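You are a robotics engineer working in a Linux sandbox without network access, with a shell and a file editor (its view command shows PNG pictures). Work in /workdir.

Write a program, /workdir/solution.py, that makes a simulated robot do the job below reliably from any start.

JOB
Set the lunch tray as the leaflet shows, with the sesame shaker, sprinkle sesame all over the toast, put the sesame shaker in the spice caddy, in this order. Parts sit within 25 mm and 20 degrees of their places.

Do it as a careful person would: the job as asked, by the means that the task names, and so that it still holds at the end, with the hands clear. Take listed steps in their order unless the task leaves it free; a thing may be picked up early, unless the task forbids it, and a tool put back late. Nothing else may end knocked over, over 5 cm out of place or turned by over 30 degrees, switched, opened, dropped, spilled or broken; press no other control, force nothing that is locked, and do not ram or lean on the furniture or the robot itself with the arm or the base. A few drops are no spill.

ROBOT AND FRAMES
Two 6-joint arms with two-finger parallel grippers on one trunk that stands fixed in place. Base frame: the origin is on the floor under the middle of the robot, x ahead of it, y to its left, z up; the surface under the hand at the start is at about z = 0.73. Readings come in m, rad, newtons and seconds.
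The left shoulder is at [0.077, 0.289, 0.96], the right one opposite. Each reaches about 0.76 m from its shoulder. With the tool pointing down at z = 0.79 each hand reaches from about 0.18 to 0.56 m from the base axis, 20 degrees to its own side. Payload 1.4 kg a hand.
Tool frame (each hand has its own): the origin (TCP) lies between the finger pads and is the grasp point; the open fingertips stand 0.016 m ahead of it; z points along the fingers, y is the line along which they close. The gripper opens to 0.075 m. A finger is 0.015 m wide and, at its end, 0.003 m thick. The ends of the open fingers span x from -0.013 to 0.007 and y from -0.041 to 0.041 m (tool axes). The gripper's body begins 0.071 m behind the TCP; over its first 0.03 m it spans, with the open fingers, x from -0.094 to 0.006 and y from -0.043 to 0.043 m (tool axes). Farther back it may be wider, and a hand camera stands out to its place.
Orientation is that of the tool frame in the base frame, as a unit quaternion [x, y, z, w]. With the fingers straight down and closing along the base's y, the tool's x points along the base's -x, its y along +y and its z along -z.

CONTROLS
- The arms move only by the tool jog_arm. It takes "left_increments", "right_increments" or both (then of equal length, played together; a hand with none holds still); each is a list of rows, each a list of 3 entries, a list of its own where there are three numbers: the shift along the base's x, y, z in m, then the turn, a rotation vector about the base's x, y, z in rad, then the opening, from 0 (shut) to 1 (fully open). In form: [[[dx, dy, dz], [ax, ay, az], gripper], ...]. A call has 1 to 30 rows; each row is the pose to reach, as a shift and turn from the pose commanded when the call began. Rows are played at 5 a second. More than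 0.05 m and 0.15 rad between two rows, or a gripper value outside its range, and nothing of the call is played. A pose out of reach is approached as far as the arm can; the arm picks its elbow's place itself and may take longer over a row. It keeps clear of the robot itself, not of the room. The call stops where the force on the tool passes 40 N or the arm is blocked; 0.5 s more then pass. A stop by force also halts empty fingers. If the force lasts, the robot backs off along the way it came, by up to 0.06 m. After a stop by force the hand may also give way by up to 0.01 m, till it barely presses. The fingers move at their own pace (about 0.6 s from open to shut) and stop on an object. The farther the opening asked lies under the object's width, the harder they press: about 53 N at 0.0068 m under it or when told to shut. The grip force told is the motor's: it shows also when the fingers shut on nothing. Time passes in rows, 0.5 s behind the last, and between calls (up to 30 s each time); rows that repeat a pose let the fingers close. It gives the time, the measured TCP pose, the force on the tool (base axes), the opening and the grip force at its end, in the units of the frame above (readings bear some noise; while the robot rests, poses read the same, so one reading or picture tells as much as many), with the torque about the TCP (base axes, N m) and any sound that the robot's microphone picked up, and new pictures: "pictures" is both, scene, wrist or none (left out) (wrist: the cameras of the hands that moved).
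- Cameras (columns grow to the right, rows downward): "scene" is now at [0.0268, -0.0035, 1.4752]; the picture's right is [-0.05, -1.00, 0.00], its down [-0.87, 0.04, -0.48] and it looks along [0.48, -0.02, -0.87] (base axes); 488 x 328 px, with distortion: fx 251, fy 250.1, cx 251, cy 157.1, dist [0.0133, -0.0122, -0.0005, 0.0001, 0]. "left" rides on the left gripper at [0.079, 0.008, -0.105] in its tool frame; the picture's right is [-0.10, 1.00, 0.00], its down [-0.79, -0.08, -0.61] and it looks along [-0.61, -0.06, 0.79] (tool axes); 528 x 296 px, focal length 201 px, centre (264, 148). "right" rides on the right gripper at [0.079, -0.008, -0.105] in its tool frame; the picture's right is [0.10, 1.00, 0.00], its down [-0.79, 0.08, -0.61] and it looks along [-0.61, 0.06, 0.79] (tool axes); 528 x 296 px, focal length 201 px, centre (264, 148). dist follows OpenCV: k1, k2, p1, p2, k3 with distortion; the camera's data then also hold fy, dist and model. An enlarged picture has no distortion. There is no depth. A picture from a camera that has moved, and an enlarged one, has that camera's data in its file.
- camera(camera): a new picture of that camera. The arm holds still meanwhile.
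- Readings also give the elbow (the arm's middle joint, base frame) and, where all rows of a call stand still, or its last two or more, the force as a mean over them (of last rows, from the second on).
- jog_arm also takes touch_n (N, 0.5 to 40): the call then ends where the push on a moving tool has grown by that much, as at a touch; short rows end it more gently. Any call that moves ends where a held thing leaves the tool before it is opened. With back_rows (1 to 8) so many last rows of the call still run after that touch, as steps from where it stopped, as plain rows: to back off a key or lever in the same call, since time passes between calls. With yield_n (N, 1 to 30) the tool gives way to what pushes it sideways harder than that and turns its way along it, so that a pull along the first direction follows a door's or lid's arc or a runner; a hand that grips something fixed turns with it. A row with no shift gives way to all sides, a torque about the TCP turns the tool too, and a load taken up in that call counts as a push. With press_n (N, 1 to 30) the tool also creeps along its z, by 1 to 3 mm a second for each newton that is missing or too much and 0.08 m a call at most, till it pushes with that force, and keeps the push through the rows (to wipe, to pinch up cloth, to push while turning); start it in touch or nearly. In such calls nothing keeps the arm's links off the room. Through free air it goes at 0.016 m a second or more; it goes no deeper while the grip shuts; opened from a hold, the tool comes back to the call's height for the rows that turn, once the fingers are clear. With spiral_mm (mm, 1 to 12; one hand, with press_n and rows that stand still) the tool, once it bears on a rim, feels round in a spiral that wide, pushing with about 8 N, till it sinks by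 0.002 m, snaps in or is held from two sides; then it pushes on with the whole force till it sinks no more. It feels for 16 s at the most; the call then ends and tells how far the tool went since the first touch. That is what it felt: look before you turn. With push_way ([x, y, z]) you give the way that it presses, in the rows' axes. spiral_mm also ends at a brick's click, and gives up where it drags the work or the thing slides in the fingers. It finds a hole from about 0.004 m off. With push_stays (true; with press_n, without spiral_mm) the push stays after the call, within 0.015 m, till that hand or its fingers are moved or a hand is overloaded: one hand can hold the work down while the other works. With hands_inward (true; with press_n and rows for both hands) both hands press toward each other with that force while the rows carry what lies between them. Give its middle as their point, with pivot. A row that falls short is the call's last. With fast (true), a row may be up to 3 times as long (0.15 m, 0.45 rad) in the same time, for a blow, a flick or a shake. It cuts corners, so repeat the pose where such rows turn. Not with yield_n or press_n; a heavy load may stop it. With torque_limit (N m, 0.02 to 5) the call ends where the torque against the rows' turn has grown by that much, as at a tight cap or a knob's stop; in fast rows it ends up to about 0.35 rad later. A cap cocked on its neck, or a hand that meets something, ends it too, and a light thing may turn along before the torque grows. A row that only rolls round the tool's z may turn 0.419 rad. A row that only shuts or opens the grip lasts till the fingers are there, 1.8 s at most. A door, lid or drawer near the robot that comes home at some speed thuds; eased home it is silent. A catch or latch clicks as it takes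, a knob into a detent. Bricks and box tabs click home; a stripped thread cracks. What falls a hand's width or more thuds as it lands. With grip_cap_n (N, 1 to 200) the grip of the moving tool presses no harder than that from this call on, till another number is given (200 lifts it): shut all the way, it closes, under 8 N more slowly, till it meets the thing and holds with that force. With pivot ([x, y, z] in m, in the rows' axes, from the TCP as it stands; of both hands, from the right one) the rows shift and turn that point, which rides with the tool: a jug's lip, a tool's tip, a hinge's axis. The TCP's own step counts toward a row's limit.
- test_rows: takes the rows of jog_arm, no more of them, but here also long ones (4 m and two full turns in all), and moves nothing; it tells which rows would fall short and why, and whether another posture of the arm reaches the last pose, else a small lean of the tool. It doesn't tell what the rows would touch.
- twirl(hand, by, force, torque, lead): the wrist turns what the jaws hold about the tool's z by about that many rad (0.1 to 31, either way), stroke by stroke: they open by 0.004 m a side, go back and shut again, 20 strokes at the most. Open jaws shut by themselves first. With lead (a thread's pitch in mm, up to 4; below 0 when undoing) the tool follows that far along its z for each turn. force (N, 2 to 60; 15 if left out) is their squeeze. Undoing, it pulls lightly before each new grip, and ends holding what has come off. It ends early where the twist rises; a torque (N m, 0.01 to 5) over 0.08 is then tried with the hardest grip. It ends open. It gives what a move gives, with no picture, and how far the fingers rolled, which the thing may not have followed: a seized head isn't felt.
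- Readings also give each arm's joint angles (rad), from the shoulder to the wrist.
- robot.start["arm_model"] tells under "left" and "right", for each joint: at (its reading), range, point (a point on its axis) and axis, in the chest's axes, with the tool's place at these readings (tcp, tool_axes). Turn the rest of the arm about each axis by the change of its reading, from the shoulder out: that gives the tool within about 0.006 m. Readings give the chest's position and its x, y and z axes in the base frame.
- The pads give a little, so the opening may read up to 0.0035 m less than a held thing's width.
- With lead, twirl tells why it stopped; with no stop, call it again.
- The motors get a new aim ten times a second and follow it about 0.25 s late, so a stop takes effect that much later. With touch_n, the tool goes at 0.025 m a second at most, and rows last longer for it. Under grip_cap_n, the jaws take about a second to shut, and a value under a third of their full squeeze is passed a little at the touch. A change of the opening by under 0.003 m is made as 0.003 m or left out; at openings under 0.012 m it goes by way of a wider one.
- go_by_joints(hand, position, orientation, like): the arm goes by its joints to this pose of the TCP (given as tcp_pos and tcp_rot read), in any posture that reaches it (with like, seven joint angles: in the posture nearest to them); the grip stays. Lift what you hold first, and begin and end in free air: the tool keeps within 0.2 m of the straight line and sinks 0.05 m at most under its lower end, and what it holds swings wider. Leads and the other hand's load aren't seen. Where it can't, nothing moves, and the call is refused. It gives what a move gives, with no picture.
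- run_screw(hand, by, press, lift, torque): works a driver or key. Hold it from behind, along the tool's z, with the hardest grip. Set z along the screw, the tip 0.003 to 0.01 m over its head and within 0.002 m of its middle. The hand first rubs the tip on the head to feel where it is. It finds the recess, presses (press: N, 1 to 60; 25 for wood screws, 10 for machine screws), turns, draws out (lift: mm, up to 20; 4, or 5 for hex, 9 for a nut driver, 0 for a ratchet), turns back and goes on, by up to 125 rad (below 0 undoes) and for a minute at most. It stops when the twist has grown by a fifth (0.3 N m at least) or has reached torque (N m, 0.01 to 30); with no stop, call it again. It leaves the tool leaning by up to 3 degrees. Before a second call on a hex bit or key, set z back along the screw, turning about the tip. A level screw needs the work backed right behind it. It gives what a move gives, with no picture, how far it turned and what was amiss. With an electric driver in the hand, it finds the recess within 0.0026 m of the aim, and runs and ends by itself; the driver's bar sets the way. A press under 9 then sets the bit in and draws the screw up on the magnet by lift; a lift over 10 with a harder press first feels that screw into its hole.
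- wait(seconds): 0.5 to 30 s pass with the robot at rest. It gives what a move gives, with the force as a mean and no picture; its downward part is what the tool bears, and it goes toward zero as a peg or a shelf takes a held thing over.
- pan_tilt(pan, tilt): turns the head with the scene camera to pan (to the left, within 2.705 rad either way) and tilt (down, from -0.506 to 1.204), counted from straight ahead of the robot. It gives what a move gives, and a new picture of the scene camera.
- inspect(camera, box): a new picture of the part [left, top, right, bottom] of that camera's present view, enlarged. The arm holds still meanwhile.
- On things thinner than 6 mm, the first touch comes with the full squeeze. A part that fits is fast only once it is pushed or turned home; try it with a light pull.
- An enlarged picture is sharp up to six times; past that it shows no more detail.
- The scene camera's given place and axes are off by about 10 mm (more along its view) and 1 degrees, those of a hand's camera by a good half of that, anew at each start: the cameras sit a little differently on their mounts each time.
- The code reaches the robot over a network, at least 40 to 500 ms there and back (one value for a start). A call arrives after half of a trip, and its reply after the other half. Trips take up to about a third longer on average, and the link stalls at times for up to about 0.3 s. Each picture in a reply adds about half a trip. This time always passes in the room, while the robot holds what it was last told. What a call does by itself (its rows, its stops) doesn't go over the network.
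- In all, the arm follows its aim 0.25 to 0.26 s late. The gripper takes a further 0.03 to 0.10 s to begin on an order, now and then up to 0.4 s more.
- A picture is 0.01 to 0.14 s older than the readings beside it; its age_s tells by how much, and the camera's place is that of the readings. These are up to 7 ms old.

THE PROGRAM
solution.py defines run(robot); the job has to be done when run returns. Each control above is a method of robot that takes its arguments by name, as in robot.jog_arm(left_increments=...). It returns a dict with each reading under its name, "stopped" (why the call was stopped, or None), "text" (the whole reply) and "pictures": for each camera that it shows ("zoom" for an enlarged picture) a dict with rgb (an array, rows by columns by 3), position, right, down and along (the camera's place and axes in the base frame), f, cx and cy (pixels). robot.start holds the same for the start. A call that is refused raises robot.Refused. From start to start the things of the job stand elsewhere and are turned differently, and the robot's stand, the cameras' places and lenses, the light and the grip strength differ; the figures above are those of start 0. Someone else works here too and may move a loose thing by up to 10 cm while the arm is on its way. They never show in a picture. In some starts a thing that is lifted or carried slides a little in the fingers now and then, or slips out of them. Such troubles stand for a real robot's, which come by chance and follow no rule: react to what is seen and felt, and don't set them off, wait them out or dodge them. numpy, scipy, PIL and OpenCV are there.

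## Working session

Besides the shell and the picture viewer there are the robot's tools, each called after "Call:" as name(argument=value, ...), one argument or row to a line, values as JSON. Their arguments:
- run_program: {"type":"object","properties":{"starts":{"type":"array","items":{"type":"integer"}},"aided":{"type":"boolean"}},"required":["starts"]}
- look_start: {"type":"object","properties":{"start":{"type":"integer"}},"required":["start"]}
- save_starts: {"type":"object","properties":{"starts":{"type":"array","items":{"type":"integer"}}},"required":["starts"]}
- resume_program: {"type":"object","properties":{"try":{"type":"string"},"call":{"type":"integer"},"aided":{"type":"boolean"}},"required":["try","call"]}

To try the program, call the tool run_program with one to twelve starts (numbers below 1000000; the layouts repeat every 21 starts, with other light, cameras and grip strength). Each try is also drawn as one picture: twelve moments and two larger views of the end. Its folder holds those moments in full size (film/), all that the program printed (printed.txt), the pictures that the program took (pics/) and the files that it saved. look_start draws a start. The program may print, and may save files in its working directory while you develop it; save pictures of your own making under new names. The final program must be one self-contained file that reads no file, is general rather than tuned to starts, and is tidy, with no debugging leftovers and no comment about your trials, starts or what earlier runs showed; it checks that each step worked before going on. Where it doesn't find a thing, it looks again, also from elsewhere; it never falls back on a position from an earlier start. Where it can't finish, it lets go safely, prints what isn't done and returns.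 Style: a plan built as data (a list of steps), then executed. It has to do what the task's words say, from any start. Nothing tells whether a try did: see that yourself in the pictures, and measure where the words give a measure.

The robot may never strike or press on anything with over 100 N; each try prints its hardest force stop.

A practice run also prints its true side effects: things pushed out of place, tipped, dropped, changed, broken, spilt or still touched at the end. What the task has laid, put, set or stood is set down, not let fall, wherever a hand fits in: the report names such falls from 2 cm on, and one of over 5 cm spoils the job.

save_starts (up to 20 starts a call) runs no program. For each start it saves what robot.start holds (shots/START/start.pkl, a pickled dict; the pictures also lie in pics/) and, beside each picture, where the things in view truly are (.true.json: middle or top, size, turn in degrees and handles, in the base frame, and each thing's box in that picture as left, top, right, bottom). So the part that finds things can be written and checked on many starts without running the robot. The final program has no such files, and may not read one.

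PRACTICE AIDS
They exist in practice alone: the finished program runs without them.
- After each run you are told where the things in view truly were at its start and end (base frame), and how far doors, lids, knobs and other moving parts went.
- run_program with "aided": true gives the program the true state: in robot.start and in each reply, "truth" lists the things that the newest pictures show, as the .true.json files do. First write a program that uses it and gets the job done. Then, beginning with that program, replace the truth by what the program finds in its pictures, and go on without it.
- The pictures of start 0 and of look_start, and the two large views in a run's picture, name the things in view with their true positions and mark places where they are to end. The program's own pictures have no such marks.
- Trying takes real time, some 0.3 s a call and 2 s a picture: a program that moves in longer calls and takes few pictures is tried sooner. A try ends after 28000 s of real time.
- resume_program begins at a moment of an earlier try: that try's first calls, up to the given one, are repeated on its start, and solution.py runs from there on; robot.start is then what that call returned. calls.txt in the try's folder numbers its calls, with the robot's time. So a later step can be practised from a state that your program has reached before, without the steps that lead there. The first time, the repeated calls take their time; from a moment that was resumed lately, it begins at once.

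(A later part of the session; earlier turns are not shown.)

```bash
cd /workdir; cat src/a_base.py src/d_arm.py src/e_motion.py
```

```text
"""Sets a school lunch tray as its leaflet shows, sprinkles sesame on the toast and stows the shaker.

The job is the list PLAN at the end of the file. Before each step the scene camera finds all things anew, and a step
counts as done only once its result is seen. While an arm works, its own camera corrects the arm's readings and the
poses of the things near it or in its fingers.
"""
import gc
import re
from itertools import chain as concatenated
from itertools import product
from operator import itemgetter
from typing import Callable, NamedTuple

import cv2
import numpy as np
from scipy.linalg import block_diag
from scipy.optimize import differential_evolution, least_squares
from scipy.spatial.transform import Rotation


# ---------------------------------------------------------------- geometry

TABLE = 0.73
TABLE_LOW, TABLE_HIGH = np.array([0.15, -0.74]), np.array([0.88, 0.62])
UP = np.array([0.0, 0.0, 1.0])
DOWN = np.diag([-1.0, 1.0, -1.0])
SIDE = {"left": 1.0, "right": -1.0}


class Trouble(Exception):
    """Something isn't as expected; the step has to start again from a fresh look."""


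class Slip(Trouble):
    """The thing that is named has left the fingers."""

    def __str__(self):
        return f"the {self.args[0]} slipped out of the fingers"


def turn(vector):
    return Rotation.from_rotvec(vector).as_matrix()


def rotvec(matrix):
    return Rotation.from_matrix(matrix).as_rotvec()


def about(axis, angle):
    """Rotation matrices about the x (0), y (1) or z (2) axis, for one angle or an array of them."""
    angle = np.asarray(angle, float)
    m = np.zeros(angle.shape + (3, 3))
    i, j = (axis + 1) % 3, (axis + 2) % 3
    m[..., axis, axis] = 1.0
    m[..., i, i] = m[..., j, j] = np.cos(angle)
    m[..., j, i] = np.sin(angle)
    m[..., i, j] = -np.sin(angle)
    return m


def frame(position=(0.0, 0.0, 0.0), rotation=np.eye(3)):
    """Homogeneous transforms, for one pose or arrays of them."""
    position, rotation = np.asarray(position, float), np.asarray(rotation, float)
    m = np.zeros(np.broadcast_shapes(position.shape[:-1], rotation.shape[:-2]) + (4, 4))
    m[..., :3, :3], m[..., :3, 3], m[..., 3, 3] = rotation, position, 1.0
    return m


def inverse(pose):
    back = np.swapaxes(pose[..., :3, :3], -1, -2)
    return frame(-(back @ pose[..., :3, 3:])[..., 0], back)


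def apply(pose, points):
    return np.asarray(points) @ np.swapaxes(pose[..., :3, :3], -1, -2) + (
        pose[..., None, :3, 3] if pose.ndim > 2 else pose[:3, 3])


def shifted(pose, vector):
    return frame(pose[..., :3, 3] + vector, pose[..., :3, :3])


def nudged(pose, twist):
    """The pose shifted by twist[:3] and turned about its own origin by twist[3:] (base axes)."""
    return frame(pose[:3, 3] + twist[:3], turn(twist[3:]) @ pose[:3, :3])


def gap(start, end):
    """The twist that nudges start onto end."""
    return np.r_[end[:3, 3] - start[:3, 3], rotvec(end[:3, :3] @ start[:3, :3].T)]


def yaw_of(pose):
    return np.arctan2(pose[1, 0], pose[0, 0])


def tilt_of(pose):
    return np.arccos(np.clip(pose[..., 2, 2], -1, 1))


def upright(pose):
    """The pose turned the shortest way till its z is vertical."""
    axis = np.cross(pose[:3, 2], UP)
    return nudged(pose, np.r_[0, 0, 0, axis * tilt_of(pose) / max(np.linalg.norm(axis), 1e-9)])


def looseness(shift, rise, tilt, spin, lever=(0.0, 0.0, 0.0)):
    """The covariance of a pose that may shift, and turn about a point at that lever from its origin."""
    carry = np.eye(6)
    carry[:3, 3:] = np.cross(np.eye(3), lever)
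    return carry @ np.diag(np.maximum([shift, shift, rise, tilt, tilt, spin], 1e-5) ** 2) @ carry.T


def wrap(angle, period=2 * np.pi):
    return (angle + period / 2) % period - period / 2


def unit(vector):
    return vector / np.linalg.norm(vector, axis=-1, keepdims=True)


def ramp(value, low, high):
    return np.clip((value - low) / (high - low), 0.0, 1.0)


def circle(radius, z, count=72, x=0.0):
    a = np.arange(count) * 2 * np.pi / count
    return np.c_[x + radius * np.cos(a), radius * np.sin(a), np.full(count, z)]


def lathe(*profile):
    return np.vstack([circle(radius, z) for radius, z in profile])


def oblong(half_x, half_y, corner, z, x=0.0):
    """Points round a rectangle with rounded corners."""
    a = np.linspace(0, np.pi / 2, 7)
    arc = np.c_[half_x - corner + corner * np.cos(a), half_y - corner + corner * np.sin(a)]
    t = np.linspace(0, 1, 6, endpoint=False)
    quarter = np.vstack([arc, np.c_[t * (half_x - corner), np.full(6, half_y)],
                         np.c_[np.full(6, half_x), t * (half_y - corner)]])
    flat = np.vstack([quarter * sign for sign in ((1, 1), (-1, 1), (-1, -1), (1, -1))])
    return np.c_[flat[:, 0] + x, flat[:, 1], np.full(len(flat), z)]


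def grid(xs, ys, zs):
    return np.stack(np.meshgrid(xs, ys, zs), -1).reshape(-1, 3).astype(float)



# ---------------------------------------------------------------- the robot's build

OPENING = 0.075
WRIST_TO_TCP = np.array([0.044, 0.0, 0.1665])
UPPER_ARM, FOREARM, FOREARM_BEND, WRIST_LINK = 0.264, 0.25224, 0.2402, 0.074
MOST_STRETCH = 0.955  # the cosine of the elbow's bend; a straighter arm shudders
JOINT_LOW = np.array([-2.583, -1.536, 0.035, -1.536, 0.035, -2.059])
JOINT_HIGH = np.array([3.019, 2.059, 3.054, 1.536, 3.107, 2.059])
FINGERTIP = np.array([0.005, 0.0017, 0.016])
# A finger's sections: z, x from, x to, thickness.
FINGER = np.array([[0.016, -0.008, 0.006, 0.003], [-0.004, -0.020, 0.007, 0.007], [-0.056, -0.094, 0.009, 0.026],
                   [-0.075, -0.094, 0.009, 0.029]])


def shoulder(hand):
    return np.array([0.06, 0.3 * SIDE[hand], 0.96])


def chain(hand, joints):
    """The tool's pose, and a point on each joint's axis with that axis, for any array of joint angles."""
    s, q = SIDE[hand], np.moveaxis(np.asarray(joints, float), -1, 0)
    links = (([0, 0, 0], 2, -s, q[0]), ([0.02, 0, 0], 1, 1, q[1]), ([0, 0, UPPER_ARM], 1, 1, q[2]),
             ([-0.06, 0, 0.245], 1, 1, q[3]), ([0, 0, WRIST_LINK], 0, -s, q[4] - np.pi / 2), ([0, 0, 0], 2, -s, q[5]))
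    pose, points, axes = frame(shoulder(hand)), [], []
    for offset, axis, sign, angle in links:
        pose = pose @ frame(offset, about(axis, sign * angle))
        points.append(pose[..., :3, 3])
        axes.append(sign * pose[..., :3, axis])
    return pose @ frame(WRIST_TO_TCP), np.stack(points, -2), np.stack(axes, -2)


def joints_for(hand, tool):
    """Joint angles for tool poses, and the room (rad) that is left to the nearest limit; below 0 is out of reach."""
    s, rotation = SIDE[hand], tool[..., :3, :3]
    wrist = tool[..., :3, 3] - rotation @ WRIST_TO_TCP - shoulder(hand)
    azimuth = np.arctan2(wrist[..., 1], wrist[..., 0])
    local = about(2, -azimuth) @ rotation
    pitch = np.arctan2(local[..., 0, 2], local[..., 2, 2]) % (2 * np.pi)
    out = np.hypot(wrist[..., 0], wrist[..., 1]) - 0.02 - WRIST_LINK * np.sin(pitch)
    up = wrist[..., 2] - WRIST_LINK * np.cos(pitch)
    stretch = (out ** 2 + up ** 2 - UPPER_ARM ** 2 - FOREARM ** 2) / (2 * UPPER_ARM * FOREARM)
    bend = np.arccos(np.clip(stretch, -1, 1))
    lift = np.arctan2(out, up) - np.arctan2(FOREARM * np.sin(bend), UPPER_ARM + FOREARM * np.cos(bend))
    joints = np.stack([-s * azimuth, lift, bend + FOREARM_BEND, pitch - lift - bend - FOREARM_BEND,
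                       np.pi / 2 + s * np.arcsin(np.clip(local[..., 1, 2], -1, 1)),
                       -s * np.arctan2(local[..., 1, 0], local[..., 1, 1])], -1)
    room = np.minimum(joints - JOINT_LOW, JOINT_HIGH - joints).min(-1)
    return joints, np.minimum(room, 1.5 * (MOST_STRETCH - stretch))


def finger_corners(width, side):
    return np.array([[x, side * (width / 2 + y), z] for z, x0, x1, thick in FINGER
                     for x in (x0, x1) for y in (0, thick)])


BODY_CORNERS = grid([-0.094, 0.009], [-0.045, 0.045], [-0.071, -0.105])


def fingertips_in(view):
    """The pixels of the two open fingers' tips; None unless both stand out against the tray or the wood."""
    tray = view.layer("yellow") > 0.5
    if tray.mean() < 0.1:
        return None
    red, _, blue = np.moveaxis(cv2.GaussianBlur(view.rgb, (0, 0), 0.8), -1, 0)
    warmth = (red - blue) / np.median((red - blue)[tray])
    dark = np.uint8((warmth < 0.33) & (red < 0.7 * np.median(red[tray])))
    dark, tips = cv2.morphologyEx(dark, cv2.MORPH_OPEN, np.ones((2, 2))), []
    for half in np.array_split(np.arange(view.size[0]), 2):
        _, parts, stats, _ = cv2.connectedComponentsWithStats(dark[:, half])
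        v, u = np.nonzero(parts == np.argmax(np.r_[0, stats[1:, cv2.CC_STAT_AREA]]))
        top = v <= v.min() + 2
        tips.append([half[u[top]].mean(), v.min() + 2.5 - top.sum() / (v == v.min() + 2).sum()])
    halo = np.array(tips)[:, None] - circle(8.0, 0.0, 24)[:13, :2]
    return np.array(tips) if np.mean(sample(warmth, halo) > 0.45, 1).min() > 0.8 else None


def fit_mount(view, tool, width):
    """The camera's true pose on the hand, from where it sees the fingertips; None if they aren't seen."""
    pixels = fingertips_in(view)
    if pixels is None:
        return None
    given = inverse(tool) @ view.given
    tips = np.array([(FINGERTIP + [0, width / 2, 0]) * [1, side, 1] for side in (-1, 1)])
    spread = np.array([0.008, 0.008, 0.008, 0.01, 0.01, 0.01])

    def misfit(twist):
        view.pose = nudged(given, twist)
        return np.r_[(view.project(tips) - pixels).ravel() / 0.7, twist / spread]

    result = least_squares(misfit, np.zeros(6), x_scale=spread)
    return nudged(given, result.x) if result.cost < 12 else None


# ---------------------------------------------------------------- one arm

BACKLASH = np.array([0.0007, 0.0035, 0.002, 0.012, 0.009, 0.010])
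FLEX = np.array([0.0, 0.0, 0.0, 0.14, 0.21, 0.0])
# What may be wrong with the readings: the arm's stand, the tool, each joint's zero, each joint's passing play.
ERROR_SPREAD = np.array([0.015, 0.015, 0.012, 0.012, 0.012, 0.02] + [0.002] * 3 + [0.007] * 3
                        + [0.002, 0.002, 0.004, 0.04, 0.025, 0.035] + [0.002, 0.002, 0.001, 0.004, 0.004, 0.006])
STAND, TOOL, ZERO, PLAY = (slice(k, k + 6) for k in range(0, 24, 6))
SPARE = 0.05


def joint_line(*stops):
    """Closely spaced joint angles from stop to stop."""
    parts = [np.linspace(a, b, int(abs(b - a).max() / 0.04) + 2) for a, b in zip(stops, stops[1:])]
    return np.vstack(parts)


class Arm:
    """Moves one arm in the frame of the scene camera, and learns from the hand's camera where it truly is."""

    def __init__(self, robot, hand):
        self.robot, self.hand = robot, hand
        self.errors, self.covariance = np.zeros(24), np.diag(ERROR_SPREAD ** 2)
        self.slack, self.opening = np.zeros(6), OPENING
        self.gains, self.calibrated = np.ones(3), False
        self.held = self.grip = None
        self.q = np.zeros(6)
        self.read(robot.start)
        self.lens = View(robot.start["pictures"][hand])
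        self.mount = inverse(chain(hand, self.q)[0]) @ self.lens.given

    def read(self, reply):
        """Takes in a reply's readings. What was known of the joints' play fades as they move."""
        q = np.delete(reply[self.hand + "_joint angles"], 2)
        keep = np.ones(24)
        keep[PLAY] = np.exp(-np.linalg.norm(q - self.q) / 1.0)
        self.errors = self.errors * keep
        self.covariance = self.covariance * np.outer(keep, keep) + np.diag((1 - keep ** 2) * ERROR_SPREAD ** 2)
        self.q, self.width, self.squeeze = q, reply[self.hand + "_width"], reply[self.hand + "_grip_force"]
        return reply

    def feels(self, name, least=0.0, give=0.007):
        """Whether the fingers press on something as wide as the named thing, or narrower by give."""
        width = HOLDS[name].width
        return self.squeeze >= least and max(width - give, 0.4 * width) < self.width < width + 0.006

    def model(self, q, errors):
        """The true stand, joint offsets and tool offset under these errors."""
        tool, points, axes = chain(self.hand, q)
        lever = (points[..., 4, :] + tool[..., :3, 3])[..., None, :] / 2 - points
        offsets = errors[ZERO] + errors[PLAY] + FLEX * np.sum(np.cross(lever, -UP) * axes, -1)
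        base = frame(shoulder(self.hand))
        return nudged(base, errors[STAND]) @ inverse(base), offsets, nudged(frame(), errors[TOOL])

    def tool_at(self, q, errors=None):
        stand, offsets, tip = self.model(q, self.errors if errors is None else errors)
        return stand @ chain(self.hand, q + offsets)[0] @ tip

    @property
    def tool(self):
        return self.tool_at(self.q)

    def joints(self, tools):
        """The joint readings that bring the tool to these true poses, and the room left to the limits."""
        stand, _, tip = self.model(self.q, self.errors)
        q, room = joints_for(self.hand, inverse(stand) @ tools @ inverse(tip))
        q = q - self.model(q, self.errors)[1]
        return q, np.minimum(room, np.minimum(q - JOINT_LOW, JOINT_HIGH - q).min(-1))

    def links(self, q):
        """The true tool poses, and the points and axes of the joints."""
        stand, offsets, tip = self.model(q, self.errors)
        tools, points, axes = chain(self.hand, q + offsets)
        return stand @ tools @ tip, apply(stand, points), axes

    def camera(self):
        """Where the hand's camera should be, that pose's covariance, and how it changes with the errors."""
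        pose = self.tool @ self.mount
        slopes = np.array([gap(pose, self.tool_at(self.q, self.errors + 1e-4 * e) @ self.mount) / 1e-4
                           for e in np.eye(24)]).T
        return pose, slopes @ self.covariance @ slopes.T, slopes

    def learn(self, found, information):
        """Takes in the camera's pose that a picture gave, fitted with camera() as its prior."""
        expected, spread, slopes = self.camera()
        gain = self.covariance @ slopes.T @ np.linalg.inv(spread)
        left = np.linalg.inv(np.linalg.inv(spread) + information)
        self.errors = self.errors + gain @ gap(expected, found)
        self.covariance = self.covariance - gain @ (spread - left) @ gain.T

    def play(self, joints, rests=2, **options):
        """One call through these joint angles, with the joints' backlash taken up."""
        start, last, rows = chain(self.hand, self.q + BACKLASH * self.slack)[0], self.q, []
        for q in joints:
            self.slack, last = np.clip(self.slack + (q - last) / 0.003, -1, 1), q
            step = gap(start, chain(self.hand, q + BACKLASH * self.slack)[0])
            rows.append([step[:3].tolist(), step[3:].tolist(), self.opening / OPENING])
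        firm = self.held and self.feels(self.held)
        try:
            reply = self.read(self.robot.jog_arm(**{self.hand + "_increments": rows + rows[-1:] * rests}, **options))
        except self.robot.Refused as refusal:
            raise Trouble(f"a move was refused: {refusal}")
        if self.held and ("left the tool" in reply["text"] or not self.feels(self.held, give=OPENING)):
            name, self.held = self.held, None
            raise Slip(name)
        if firm and not self.feels(self.held):
            self.grip = shifted(self.grip, HOLDS[self.held].slide * UP)
            raise Trouble(f"the {self.held} has slid till it hangs loosely")
        if reply["stopped"] and not options.keys() & {"grip_cap_n", "touch_n"}:
            raise Trouble(f"the {self.hand} arm was stopped: {reply['stopped']}")
        if "out of reach" in reply["text"] and not reply["stopped"]:
            rest = self.rest_of(np.array(joints), reply["text"])
            return self.play(rest, rests, **options) if len(rest) else reply
        return reply

    def rest_of(self, joints, text):
        """What is left of a call that ended at a row a little out of reach, moved off the robot's body if need be."""
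        short = re.search(r"row (\d+): (.*); short by ([\d.]+) m and ([\d.]+) rad", text)
        if not short or "other arm" in short[2] or float(short[3]) > 0.03 or float(short[4]) > 0.12:
            raise Trouble(f"the {self.hand} arm can't reach a pose")
        rest = joints[int(short[1]):]
        if "body" in short[2] and len(rest):
            away = (float(short[3]) + 0.003) * np.array([1.0, 0.0, 0.5])
            rest = joints_for(self.hand, shifted(chain(self.hand, rest)[0], away))[0]
        return rest

    def follow(self, path, speed=0.04):
        """Along closely spaced joint angles, setting off and stopping gently; speed is in metres per row."""
        path = np.vstack([self.q, np.clip(path, JOINT_LOW + 0.02, JOINT_HIGH - 0.02)])
        tools = chain(self.hand, path)[0]
        steps = np.maximum(np.linalg.norm(np.diff(tools[:, :3, 3], axis=0), axis=1),
                           0.35 * np.linalg.norm(rotvec(tools[1:, :3, :3] @ inverse(tools[:-1])[:, :3, :3]), axis=1))
        along = np.r_[0, np.cumsum(steps + 1e-9)]
        calls = int(along[-1] / (17 * speed)) + 1
        share = np.linspace(0, 1, int(1.5 * along[-1] / calls / speed) + 3)[1:]
        for k in range(calls):
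            stations = (k + share ** 2 * (3 - 2 * share)) * along[-1] / calls
            self.play(np.transpose([np.interp(stations, along, q) for q in path.T]), rests=2 * (k == calls - 1))

    def reach(self, tool, speed=0.015, within=0.0015):
        """Straight to a true pose nearby, going after what is left of the way."""
        q, room = self.joints(tool)
        if room < 0:
            raise Trouble("a pose is out of reach")
        for _ in range(3):
            self.follow(joint_line(self.q, q), speed)
            if np.linalg.norm(gap(self.tool, tool) * [1, 1, 1, 0.08, 0.08, 0.04]) < within:
                break

    def creep(self, point, *shifts):
        """Takes a point that rides on the hand through small shifts. The wrist, which has much play, stays as it is."""
        _, points, axes = self.links(self.q)
        steps = np.array(shifts) @ np.linalg.inv(np.cross(axes[:3], point - points[:3]))
        self.follow(self.q + np.pad(steps, ((0, 0), (0, 3))), 0.004)

    def fingers(self, opening, force=200):
        self.opening = float(np.clip(opening, 0, OPENING))
        self.play([self.q], rests=1 if opening else 7, grip_cap_n=force)

    def box_round(self, point, width):
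        """The part of the hand's picture, that many pixels wide, that shows a point."""
        self.lens.pose = self.tool @ self.mount
        half = self.lens.size * width / self.lens.size[0] / 2
        middle = np.clip(self.lens.project(point), half, self.lens.size - half)
        return np.r_[middle - half, middle + half].astype(int).tolist()

    def view(self, box=None):
        """What the hand's camera sees, all of it or enlarged, with the hand itself blocked out."""
        reply = self.robot.inspect(camera=self.hand, box=box) if box else self.robot.camera(camera=self.hand)
        view = View(reply["pictures"]["zoom" if box else self.hand], self.gains, self.mount)
        margin = int(view.f / 70) + 1
        for side, k in product((-1, 1), range(len(FINGER) - 1)):
            view.block(finger_corners(self.width, side)[4 * k:4 * k + 8], margin)
        view.block(BODY_CORNERS, margin)
        view.pose = self.tool @ self.mount
        return view
```

```bash
cd /workdir; cat src/f_plan.py
```

```text
# ---------------------------------------------------------------- keeping clear

SAFE_HEIGHT = TABLE + 0.15
LEEWAY = 0.004
EASY_ELBOW = 0.75
PAD_X = -0.001


def finger_points(width):
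    levels = [0.016, 0.006, -0.004, -0.017, -0.03, -0.043, -0.056, -0.075]
    x0, x1, thick = (np.interp(np.negative(levels), -FINGER[:, 0], column) for column in FINGER.T[1:])
    return np.array([[x, side * (width / 2 + t), z] for z, a, b, t in zip(levels, x0, x1, thick)
                     for x in np.linspace(a, b, int((b - a) / 0.018) + 2) for side in (-1, 1)])


def hand_balls(arm, q, as_read=False):
    """Centres and radii of balls round the gripper's body, its camera, the wrist and the forearm."""
    tools, joints, axes = chain(arm.hand, q) if as_read else arm.links(q)
    body = grid([-0.078, -0.055, -0.031, -0.008], [-0.028, 0.0, 0.028], [-0.088])
    stalk = [[0.025, 0, -0.112], [0.05, 0, -0.112], [0.087, 0.008 * SIDE[arm.hand], -0.115], [-0.044, 0, -0.125]]
    motor = SIDE[arm.hand] * axes[:, 4]
    links = np.stack([joints[:, 4], joints[:, 4] + 0.04 * motor, joints[:, 4] + 0.07 * motor, joints[:, 3],
                      0.7 * joints[:, 3] + 0.3 * joints[:, 2]], 1)
    radii = np.r_[[0.023] * len(body), 0.018, 0.018, 0.027, 0.042, 0.046, 0.044, 0.042, 0.056, 0.05]
    return np.concatenate([apply(tools, np.vstack([body, stalk])), links], 1), radii


def thing_points(name):
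    """Points round the foot and the top of a thing, in its own frame."""
    if name in HULLS:
        return HULLS[name]
    rings = [oblong(s.half_x, s.half_y, s.corner, z, s.x) for s in SOLIDS[name] for z in (0.0, s.top)]
    return np.unique(np.vstack(rings).round(4), axis=0)


def offsets(points, poses, near):
    """For each solid: which of the points are near it, how far they are beside it, and how far above it."""
    for name, pose in poses.items():
        local = (points - pose[:3, 3]).astype(np.float32) @ pose[:3, :3].astype(np.float32)
        for s in SOLIDS[name]:
            x, y, above = abs(local[:, 0] - s.x) - s.half_x, abs(local[:, 1] - s.y) - s.half_y, local[:, 2] - s.top
            which = np.flatnonzero((x < near) & (y < near) & (above < near))
            x, y = x[which] + s.corner, y[which] + s.corner
            beside = np.hypot(np.maximum(x, 0), np.maximum(y, 0)) + np.minimum(np.maximum(x, y), 0) - s.corner
            yield which, abs(beside + s.wall / 2) - s.wall / 2 if s.wall else beside, above[which]


def clearance(points, poses, radii=0.0, most=0.03):
    """The least distance between each set of balls (sets x balls x 3) and the table or any thing."""
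    flat = points.reshape(-1, 3)
    distance = flat[:, 2] - TABLE
    for which, beside, above in offsets(flat, poses, most + np.max(radii)):
        distance[which] = np.minimum(distance[which], np.maximum(beside, above))
    return np.minimum((distance.reshape(points.shape[:-1]) - radii).min(-1), most)


def rise_needed(points, poses, radii=0.0, margin=0.012, slide=0.0):
    """How far each set of balls has to rise to pass over everything with a margin, and over things after a slide."""
    flat, room = points.reshape(-1, 3), np.broadcast_to(radii, points.shape[:-1]).ravel() + margin
    rise, height = TABLE + room - flat[:, 2], np.maximum(room, slide)
    for which, beside, above in offsets(flat, poses, room.max() + 0.05):
        rise[which] = np.maximum(rise[which], np.where(beside < room[which], height[which] - above, -1.0))
    return rise.reshape(points.shape[:-1]).max(-1)


def thing_rise(name, things, poses, margin=0.012, slide=0.0):
    """How far each pose of a thing has to rise to be clear. It may stand right at the robot, so that gets no margin."""
    poses = dict(poses, robot=shifted(poses["robot"], [-margin - 0.008, 0.0, 0.0]))
    return rise_needed(apply(things, thing_points(name)), poses, margin=margin, slide=slide)


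def body_clearance(arm, q, width):
    """The hand's clearance from the robot's body by the readings, which are what the robot goes by."""
    def distance(points):
        trunk = np.max([points[..., 0] - 0.162, abs(points[..., 1]) - 0.44, points[..., 2] - 0.862], 0)
        column = np.linalg.norm((points - shoulder(arm.hand))[..., :2], axis=-1) - 0.068
        return np.minimum(trunk, np.maximum(column, points[..., 2] - 1.03))

    centres, radii = hand_balls(arm, q, as_read=True)
    fingers = apply(chain(arm.hand, q)[0], finger_points(width))
    return np.minimum(distance(fingers).min(-1), (distance(centres) - radii).min(-1) + 0.005)


def hand_clearance(arm, q, width, poses, touching=None):
    """The hand's clearance at these joint angles; only its fingers may come to the thing that it is touching."""
    others = {name: pose for name, pose in poses.items() if name != touching}
    points = finger_points(width)
    fingers = apply(arm.tool_at(q), points) + np.outer(0.006 * ramp(points[:, 2], -0.03, 0.0), UP)
    centres, radii = hand_balls(arm, q)
    return np.min([clearance(fingers, others), clearance(centres, poses, radii), body_clearance(arm, q, width)], 0)


def lift_needed(arm, name, grip, things, poses, margin=0.012, guess=0.04, slide=0.0):
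    """How far each pose of a held thing has to rise, at a guess by that much, till it and the hand are clear."""
    centres, radii = hand_balls(arm, arm.joints(shifted(things, guess * UP) @ grip)[0])
    return np.max([thing_rise(name, things, poses, margin, slide),
                   rise_needed(apply(things @ grip, finger_points(HOLDS[name].width)), poses, margin=margin),
                   rise_needed(centres - guess * UP, poses, radii, margin - 0.002)], 0)


# ---------------------------------------------------------------- routes

def way_back(tools):
    """The shift that draws each hand back and raises it by 1."""
    way = UP - 2 * tools[..., :3, 2] * (tools[..., 2:3, 2] < -0.3)
    return way / way[..., 2:]


def raised(arm, q, height=SAFE_HEIGHT, inward=0.0):
    """Joint angles with the hand drawn back till all of it is over that height, as far as the joints allow."""
    tool = arm.tool_at(q)
    centres, radii = hand_balls(arm, q[None])
    rise = max(height - min(tool[2, 3] - 0.02, (centres[0, :, 2] - radii).min()), 0.0)
    out = unit((tool[:3, 3] - shoulder(arm.hand)) * [1, 1, 0])
    q = arm.joints(shifted(tool, rise * way_back(tool) - inward * out))[0]
    q += max(EASY_ELBOW - q[2], 0.0) * np.array([0.0, -0.5, 1.0, -0.5, 0.0, 0.0])
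    return np.clip(q, JOINT_LOW + 0.1, JOINT_HIGH - 0.1)


def keeps(room, enough):
    """Whether a way keeps enough room. One that starts with less only has to lose next to none."""
    return np.all(room > np.minimum(np.maximum.accumulate(room) - enough / 2, enough))


def route(arm, goal, poses, width):
    """Stops that take the empty hand up, across and down to the goal's joint angles without touching anything."""
    best = (np.inf, None)
    for extra, pull_first, pull_last in product((0.0, 0.05), (0.0, 0.08, 0.2), (0.0, 0.08, 0.2)):
        first = [raised(arm, arm.q, SAFE_HEIGHT + extra * (k > 0), pull_first * (k > 0)) for k in range(2)]
        last = [raised(arm, goal, SAFE_HEIGHT + extra * (k < 1), pull_last * (k < 1)) for k in range(2)]
        stops = [arm.q, *first, *last, goal]
        room = hand_clearance(arm, joint_line(*stops[1:-1]), width, poses)
        cost = abs(np.diff(stops, axis=0)).max(1).sum() - 200 * room.min() - 50 * room.mean()
        if keeps(room, LEEWAY) and cost < best[0]:
            best = (cost, stops)
        if room.min() >= 0.03:
            break
    if best[1] is None:
        raise Trouble("no clear way for the hand")
    return best[1]


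def vantage(arm, point, views, poses):
    """Joint angles from which the hand's camera looks down on a point, from a side that other views lack."""
    headings, tilts, rolls = grid(np.arange(12) * np.pi / 6, [0.0, 0.25, 0.5, 0.75], np.arange(8) * np.pi / 4).T
    tools = frame(point, about(2, headings) @ about(1, tilts) @ about(2, rolls) @ DOWN) @ frame([-0.008, 0.0, -0.13])
    q, room = arm.joints(tools)
    sights = unit((tools @ arm.mount)[:, :3, 3] - point)
    likeness = np.max([sights @ unit(view.pose[:3, 3] - point) for view in views], 0)
    likeness += 2 * ramp(sights[:, 2], 0.85, 0.0)
    costs = np.where((room > 2 * SPARE) & (hand_clearance(arm, q, OPENING, poses) >= 0.025), likeness, np.inf)
    if np.isinf(costs.min()):
        raise Trouble("no place to look from")
    return q[np.argmin(costs)]


def carry_route(arm, name, grip, start, goal, poses):
    """Joint angles that carry an upright thing from over start to over goal as low as the things between allow.

    Returns the cost, the joint angles and the heights over start and goal; None where there is no such way.
    """
    t = np.linspace(0, 1, 41)
    chord = goal[:3, 3] - start[:3, 3]
    side = np.cross(UP, chord) / (np.linalg.norm(chord[:2]) + 1e-6)
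    spin = wrap(yaw_of(goal) - yaw_of(start))
    ways = [(0.0, 0.0)] + [(size * sign, size * sign * skew) for size in (0.05, 0.1, 0.17) for sign in (-1, 1)
                           for skew in (0.0, -0.6, 0.6)]
    best = None
    for angle, (bow, skew) in product((spin, spin - 2 * np.pi * np.sign(spin)), ways):
        bulge = bow * np.sin(np.pi * t) + skew * np.sin(2 * np.pi * t)
        things = frame(start[:3, 3] + np.outer(t, chord) + np.outer(bulge, side), about(2, yaw_of(start) + t * angle))
        things[:, 2, 3] = TABLE
        if arm.joints(shifted(things, 0.04 * UP) @ grip)[1].min() < -0.1:
            continue
        rise = lift_needed(arm, name, grip, things, poses, slide=HOLDS[name].slide)
        rise[[0, -1]] = np.maximum(rise[[0, -1]], np.array([start[2, 3], goal[2, 3]]) - TABLE + 0.012)
        length = np.linalg.norm(np.diff(things[:, :3, 3], axis=0), axis=1).sum() + 0.1 * abs(angle)
        rise = np.max(rise - 0.5 * np.maximum(abs(t[:, None] - t) * length - 0.02, 0), 1)
        q, room = arm.joints(shifted(things, np.outer(rise, UP)) @ grip)
        cost = 0.25 * length + 3 * rise.max() + 3 * rise.mean() + max(0.15 - room.min(), 0)
        cost -= 50 * min(body_clearance(arm, q, HOLDS[name].width).min(), 0)
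        within_reach = room[0] > -SPARE / 4 and room[-1] > SPARE / 2 and keeps(room, SPARE / 2)
        if within_reach and abs(np.diff(q, axis=0)).max() < 0.4 and (best is None or cost < best[0]):
            best = (cost, q, TABLE + rise[[0, -1]])
    return best


def swing_lift(arm, name, grip, things, poses, slide, *options):
    """How far the poses of a thing that is being tipped have to rise, even if it slides that far toward its foot."""
    return np.maximum(lift_needed(arm, name, grip, things, poses, *options),
                      thing_rise(name, things @ frame(-slide * UP), poses, 0.004))


def swing_route(arm, name, grip, start, goal, poses, slide):
    """Joint angles that tip a held thing from one posture to another, clear of all else; None if there are none."""
    things = arm.tool_at(np.linspace(start, goal, 25)) @ inverse(grip)
    rise = np.maximum(swing_lift(arm, name, grip, things, poses, slide, 0.016, 0.0), 0)
    rise = np.max(rise - 0.008 * np.maximum(abs(np.arange(25)[:, None] - np.arange(25)) - 1, 0), 1)
    q, room = arm.joints(shifted(things, np.outer(rise, UP)) @ grip)
    tilts = tilt_of(things)
    return joint_line(start, *q, goal) if room.min() > 0 and tilts.max() < tilts[[0, -1]].max() + 0.05 else None


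# ---------------------------------------------------------------- grips

ASKEW = 0.2  # a held thing that is tilted by more has to be righted before it is carried
TILTS = np.radians([0, 12, -12, 24, -24, 33, -33, 41, -41, 47, -47, 52, -52, 56, -56])


def grips_for(name):
    """Tool poses in the thing's frame, and what each costs for not being square to it."""
    hold, grips, costs = HOLDS[name], [], []
    for point, lean, tilt, flip in product(hold.points, hold.leans, TILTS, (0.0, np.pi)):
        square = about(0, lean - hold.flare)
        rotation = square @ about(1, tilt) @ about(2, flip) @ DOWN
        lowest = max(((square.T @ rotation) @ [x, 0, FINGER[0, 0]])[2] for x in FINGER[0, 1:3])
        centre = ((square.T @ rotation) @ [PAD_X, 0, FINGER[0, 0]])[2]
        reach = hold.depth + (centre - lowest) * (hold.depth < 0.005)
        tip = point + reach * (square @ -UP if hold.flare or hold.depth < 0.005 else rotation[:, 2])
        grips.append(frame(tip - rotation @ [PAD_X, 0, FINGER[0, 0]], rotation))
        costs.append(0.5 * tilt ** 2 + 2 * abs(lean) + hold.stray * np.linalg.norm(np.subtract(point, hold.points[0])))
    return np.array(grips), np.array(costs)


def spins_of(name):
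    return frame(rotation=about(2, np.arange(HOLDS[name].spins) * 2 * np.pi / HOLDS[name].spins))


def standoff(name, thing, tools):
    """The tool poses drawn back from a grip till the fingertips are clear over the thing."""
    rise = thing[2, 3] + SOLIDS[name][0].top + 0.035 - tools[..., 2, 3]
    way = np.cross(tools[..., :3, 1], np.cross(UP, tools[..., :3, 1])) if HOLDS[name].width < 0.015 else way_back(tools)
    return shifted(tools, way * (rise / way[..., 2])[..., None])


def release_width(name):
    return min(max(HOLDS[name].width + 0.009, 0.013), HOLDS[name].opening)


def release_pose(name, thing, grips):
    """The tool poses that hold a thing at its place, or as little over it as keeps the fingertips off the floor."""
    lowest = apply(grips, finger_points(release_width(name)))[..., 2].min(-1)
    return shifted(thing @ grips, np.maximum(-lowest, 0)[..., None] * UP)


def grip_costs(arm, name, thing, tools, width, poses, spare=SPARE):
    """What it costs to come down to each tool pose at a thing, by the room to joint limits and to other things."""
    shape, tools = tools.shape[:-2], tools.reshape(-1, 4, 4)
    (q, room), (q_over, room_over) = arm.joints(tools), arm.joints(standoff(name, thing, tools))
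    room = np.minimum(room, room_over)
    costs, able = np.full(len(tools), np.inf), np.flatnonzero(room > spare)
    if len(able):
        poses = dict(poses, **{name: thing})
        free = np.minimum(*[hand_clearance(arm, joints[able], width, poses, name) for joints in (q, q_over)])
        tightness = 3 * ramp(free, 0.014, 0.0) ** 2 + 2 * ramp(room[able], 0.3, 0.0) ** 2
        costs[able] = np.where(free > 0.1 * spare - 0.003, tightness, np.inf)
    return costs.reshape(shape)


def cocked(name, rotation):
    """The turn of a thing about its grip point that shutting fingers give it when they come askew by that much."""
    point = frame(HOLDS[name].points[0])
    return point @ frame(rotation=turn(rotation)) @ inverse(point)


def righted(arm, name, grip, pose, poses, source=None, slide=0.0):
    """An upright pose near that of a held thing, clear of all else, with the way there; None if there is none.

    Where an upright pose is given as a source, the thing can be carried from that one to it.
    """
    start, level = arm.joints(pose @ grip)[0], upright(pose)
    level[2, 3] = TABLE
    shifts = grid(*[np.linspace(-0.16, 0.16, 9)] * 2, [0.0])
    things = (shifted(level, shifts)[:, None] @ frame(rotation=about(2, np.linspace(-2.8, 2.8, 15)))).reshape(-1, 4, 4)
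    things = shifted(things, np.outer(swing_lift(arm, name, grip, things, poses, slide), UP))
    q, room = arm.joints(things @ grip)
    costs = abs(q - start).max(1) + 10 * things[:, 2, 3] + np.where(room > 2 * SPARE, ramp(room, 0.3, 0.0), np.inf)
    if source is not None:
        costs += 0.3 * abs(q - arm.joints(source @ grip)[0]).sum(1)
    for k in ever_sparser(costs):
        way = swing_route(arm, name, grip, start, q[k], poses, slide)
        if way is not None and (source is None or carry_route(arm, name, grip, source, things[k], poses)):
            return things[k], way
    return None


def ever_sparser(costs, count=16):
    """The flat indices of the lowest finite cost and of ever more widely spaced higher ones."""
    ranks = np.arange(count) ** 2
    return np.argsort(costs, None)[ranks[ranks < np.isfinite(costs).sum()]]


class Choice(NamedTuple):
    """How to take a thing: the tool's pose in its frame, and how the thing turns as the fingers shut."""
    cost: float
    arm: Arm
    grip: np.ndarray
    cock: np.ndarray


def choose_grip(arms, name, start, goal, poses, further=None):
    """The cheapest way to both take the thing at start and set it at goal; None if there is none.

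    further(arm, grip) is what a grip costs for the work between the two. A goal of None only asks for lifting it.
    """
    grips, costs = grips_for(name)
    spins, options = spins_of(name), []
    standing = {other: pose for other, pose in poses.items() if other != name}
    others = without(poses, name)
    yaws, end = np.arange(len(spins)) * 2 * np.pi / len(spins), start if goal is None else goal
    turning = 0.15 * abs(wrap(yaw_of(end) - yaw_of(start) + yaws - yaws[:, None]))
    for arm, askew in product(arms, HOLDS[name].askew):
        cock = spins @ cocked(name, askew) @ inverse(spins)
        take = grip_costs(arm, name, start, start @ (cock @ spins)[:, None] @ grips, HOLDS[name].opening, standing)
        leave = 0.0 if goal is None else grip_costs(
            arm, name, goal, release_pose(name, goal, spins[:, None] @ grips), release_width(name), others)
        total = take[:, None] + leave + turning[..., None] + costs + 20 * np.linalg.norm(askew)
        for g in np.flatnonzero(np.isfinite(total).any((0, 1))) if further else []:
            total[..., g] += further(arm, grips[g])
        for i, j, g in zip(*np.unravel_index(ever_sparser(total), total.shape)):
            choice = Choice(total[i, j, g], arm, spins[i] @ grips[g], cock[i])
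            options.append((choice, end @ spins[j] @ inverse(spins[i])))
    for choice, end in sorted(options, key=lambda option: option[0].cost):
        over = choice.arm.joints(standoff(name, start, start @ choice.cock @ choice.grip))[0]
        if hand_clearance(choice.arm, raised(choice.arm, over)[None], HOLDS[name].opening, poses)[0] < LEEWAY:
            continue
        lifted = (start @ choice.cock,)
        if tilt_of(start @ choice.cock) > ASKEW:
            lifted = righted(choice.arm, name, choice.grip, start @ choice.cock, others)
        if lifted and goal is None:
            return choice
        way = lifted and carry_route(choice.arm, name, choice.grip, upright(lifted[0]), end, others)
        if way:
            return choice._replace(cost=choice.cost + way[0])
    return None


def free_spots(name, poses, top):
    """Points of the table and the tray where a thing can stand well clear of all else."""
    spots = grid(np.arange(0.24, 0.62, 0.02), np.arange(-0.56, 0.50, 0.02), [TABLE])
    spots[:, 2] = [floor_under(spot, poses) for spot in spots]
    radius = np.linalg.norm(thing_points(name)[:, :2], axis=1).max() + 0.016
    foot = lathe(*[(r, 0.003) for r in np.linspace(0, radius, 8)])[::3]
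    inland = on_table(top, spots[:, None] + circle(radius + 0.002, 0.0, 12)).all(1)
    return spots[inland & (clearance(spots[:, None] + foot, without(poses, name)) > 0.002)]


def floor_under(point, poses):
    """The height of what a thing with its middle at that point stands on."""
    for name in ("caddy", "tray"):
        floor = SOLIDS[name][0]
        if name in poses and np.all(abs(apply(inverse(poses[name]), point)[:2]) < floor[:2]):
            return TABLE + floor.top
    return TABLE


def spread_out(spots, count, spacing=0.05):
    """The first spots of a list that keep some distance from each other."""
    chosen = []
    for spot in spots:
        if len(chosen) < count and all(np.linalg.norm(spot - other) > spacing for other in chosen):
            chosen.append(spot)
    return chosen


def choose_relay(arms, name, goal, poses, top, further=None):
    """A free pose that one grip can bring the thing to, and another from there to its goal; None if there is none."""
    start, options = poses[name], []
    spots, near = free_spots(name, poses, top), (start if goal is None else goal)[:2, 3]
    spots = spots[np.argsort(np.linalg.norm(spots[:, :2] - (near + [0.36, -0.1]) / 2, axis=1))]
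    turns = np.arange(8) * np.pi / 4 if goal is None else [0.0, 0.5, -0.5] if SHAPES[name].period else [0.0]
    for spot, turned in product(spread_out(spots, 40), turns):
        pose = frame(spot, about(2, yaw_of(start) + turned))
        second = choose_grip(arms, name, pose, goal, dict(without(poses, name), **{name: pose}), further)
        first = second and choose_grip(arms, name, start, pose, poses)
        if first:
            options.append((first.cost + second.cost, pose))
        if len(options) == 5:
            break
    return min(options, key=itemgetter(0))[1] if options else None


def in_the_way(arms, name, goal, poses):
    """What can be lifted and leaves no room to take the named thing, or to set it at its goal; None if nothing does."""
    start = poses[name]
    goal = goal if choose_grip(arms, name, start, None, poses) else None
    near = (start if goal is None else goal)[:2, 3]
    others = set(without(poses, name)) & {"bowl", "salad", "milk", "mandarin", "jelly", "spoon"}
    for other in sorted(others, key=lambda other: np.linalg.norm(poses[other][:2, 3] - near))[:3]:
        frees = choose_grip(arms, name, start, goal, without(poses, other))
        if frees and choose_grip(arms, other, poses[other], None, poses):
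            return other
    return None


def sight_cost(arm, grip):
    """What a grip on the straw costs for the view that the hand's camera has of its tip."""
    camera = grip @ arm.mount
    tip = inverse(camera)[:3, 3]
    slant = np.linalg.norm(camera[:2, 3]) / camera[2, 3]
    return slant ** 2 if 0 < slant < 2.2 and -0.68 < tip[1] / tip[2] < -0.2 else np.inf


# ---------------------------------------------------------------- tipping the shaker

# Seeds pour out from a tip of about 125 degrees on. Short of that, each shake brings out a pinch of them.
DRY_TIP, FIRST_TIP, AMPLE_TIP, MOST_TIP = np.radians([102, 117, 127, 136])
MOUTH = np.array([0.0, 0.0, 0.086])
SHAKE = frame([0.0, 0.0, 0.06])
LEAD = np.array([0.02, 0.0, 0.0])
TOAST_TOP = 0.02
TOAST_SPOTS = np.array([(0.035 * x, 0.032 * y, 0.0) for x, y in (
    (1, 1), (-1, 1), (-1, -1), (1, -1), (0, 1), (0, -1), (1, 0), (-1, 0), (0, 0))])
AIMS = 0.78 * TOAST_SPOTS  # the seeds scatter out to the crust


def tipped(toast, aims, tips, heading, spin):
    """The shaker's poses that strew seeds round each of the aims on the toast, tipped by each of the tips.

    It tips toward heading and is turned by spin about its own axis; for columns of these there are rows of poses.
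    """
    rotations = about(2, heading) @ about(1, tips) @ about(2, spin)
    mouths = apply(toast, aims + TOAST_TOP * UP) - about(2, heading) @ LEAD
    return frame(mouths - rotations @ MOUTH, rotations)


def cleared(arm, grip, shakers, poses):
    """The shaker's poses raised till it and the hand are clear of everything, at both ends of a shake."""
    flat, others = shakers.reshape(-1, 4, 4), without(poses, "shaker")
    rise = np.maximum(*[lift_needed(arm, "shaker", grip, flat @ stroke, others, margin, 0.08)
                        for stroke, margin in ((frame(), 0.018), (SHAKE, 0.01))])
    return shifted(flat, np.outer(rise, UP)).reshape(shakers.shape)


def choose_pour(arm, grip, poses, tip=AMPLE_TIP):
    """The cheapest way to tip the shaker that far over the toast: its cost, and its heading and spin."""
    ways = np.array(list(product(np.arange(36) * np.pi / 18, repeat=2)))
    corners = np.tile(TOAST_SPOTS[:4], (2, 1))
    shakers = tipped(poses["toast"], corners, np.repeat([tip, DRY_TIP], 4), ways[:, :1], ways[:, 1:])
    q, room = arm.joints(shifted(shakers, 0.08 * UP) @ grip)
    able = (room.min(1) > 0) & (np.ptp(q, axis=1).max(1) < 1.3)
    if not able.any():
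        return np.inf, None
    shakers = cleared(arm, grip, shakers[able], poses)
    room = arm.joints(np.hstack([shakers, shakers[:, :4] @ SHAKE]) @ grip)[1].min(1)
    fall = apply(shakers[:, :4], [MOUTH])[..., 0, 2] - poses["toast"][2, 3] - TOAST_TOP
    costs = np.where((room > SPARE) & (fall.max(1) < 0.13), 40 * fall.mean(1) + 2 * ramp(room, 0.3, 0.0) ** 2, np.inf)
    return costs.min(), ways[able][np.argmin(costs)]


def farthest_pour(arm, poses, wish):
    """The way to tip the held shaker as nearly as far as wished, and how far that is."""
    for tip in np.arange(min(wish, MOST_TIP), DRY_TIP, -np.radians(1)):
        cost, way = choose_pour(arm, arm.grip, poses, tip)
        if np.isfinite(cost):
            return way, tip
    return None, 0.0
```

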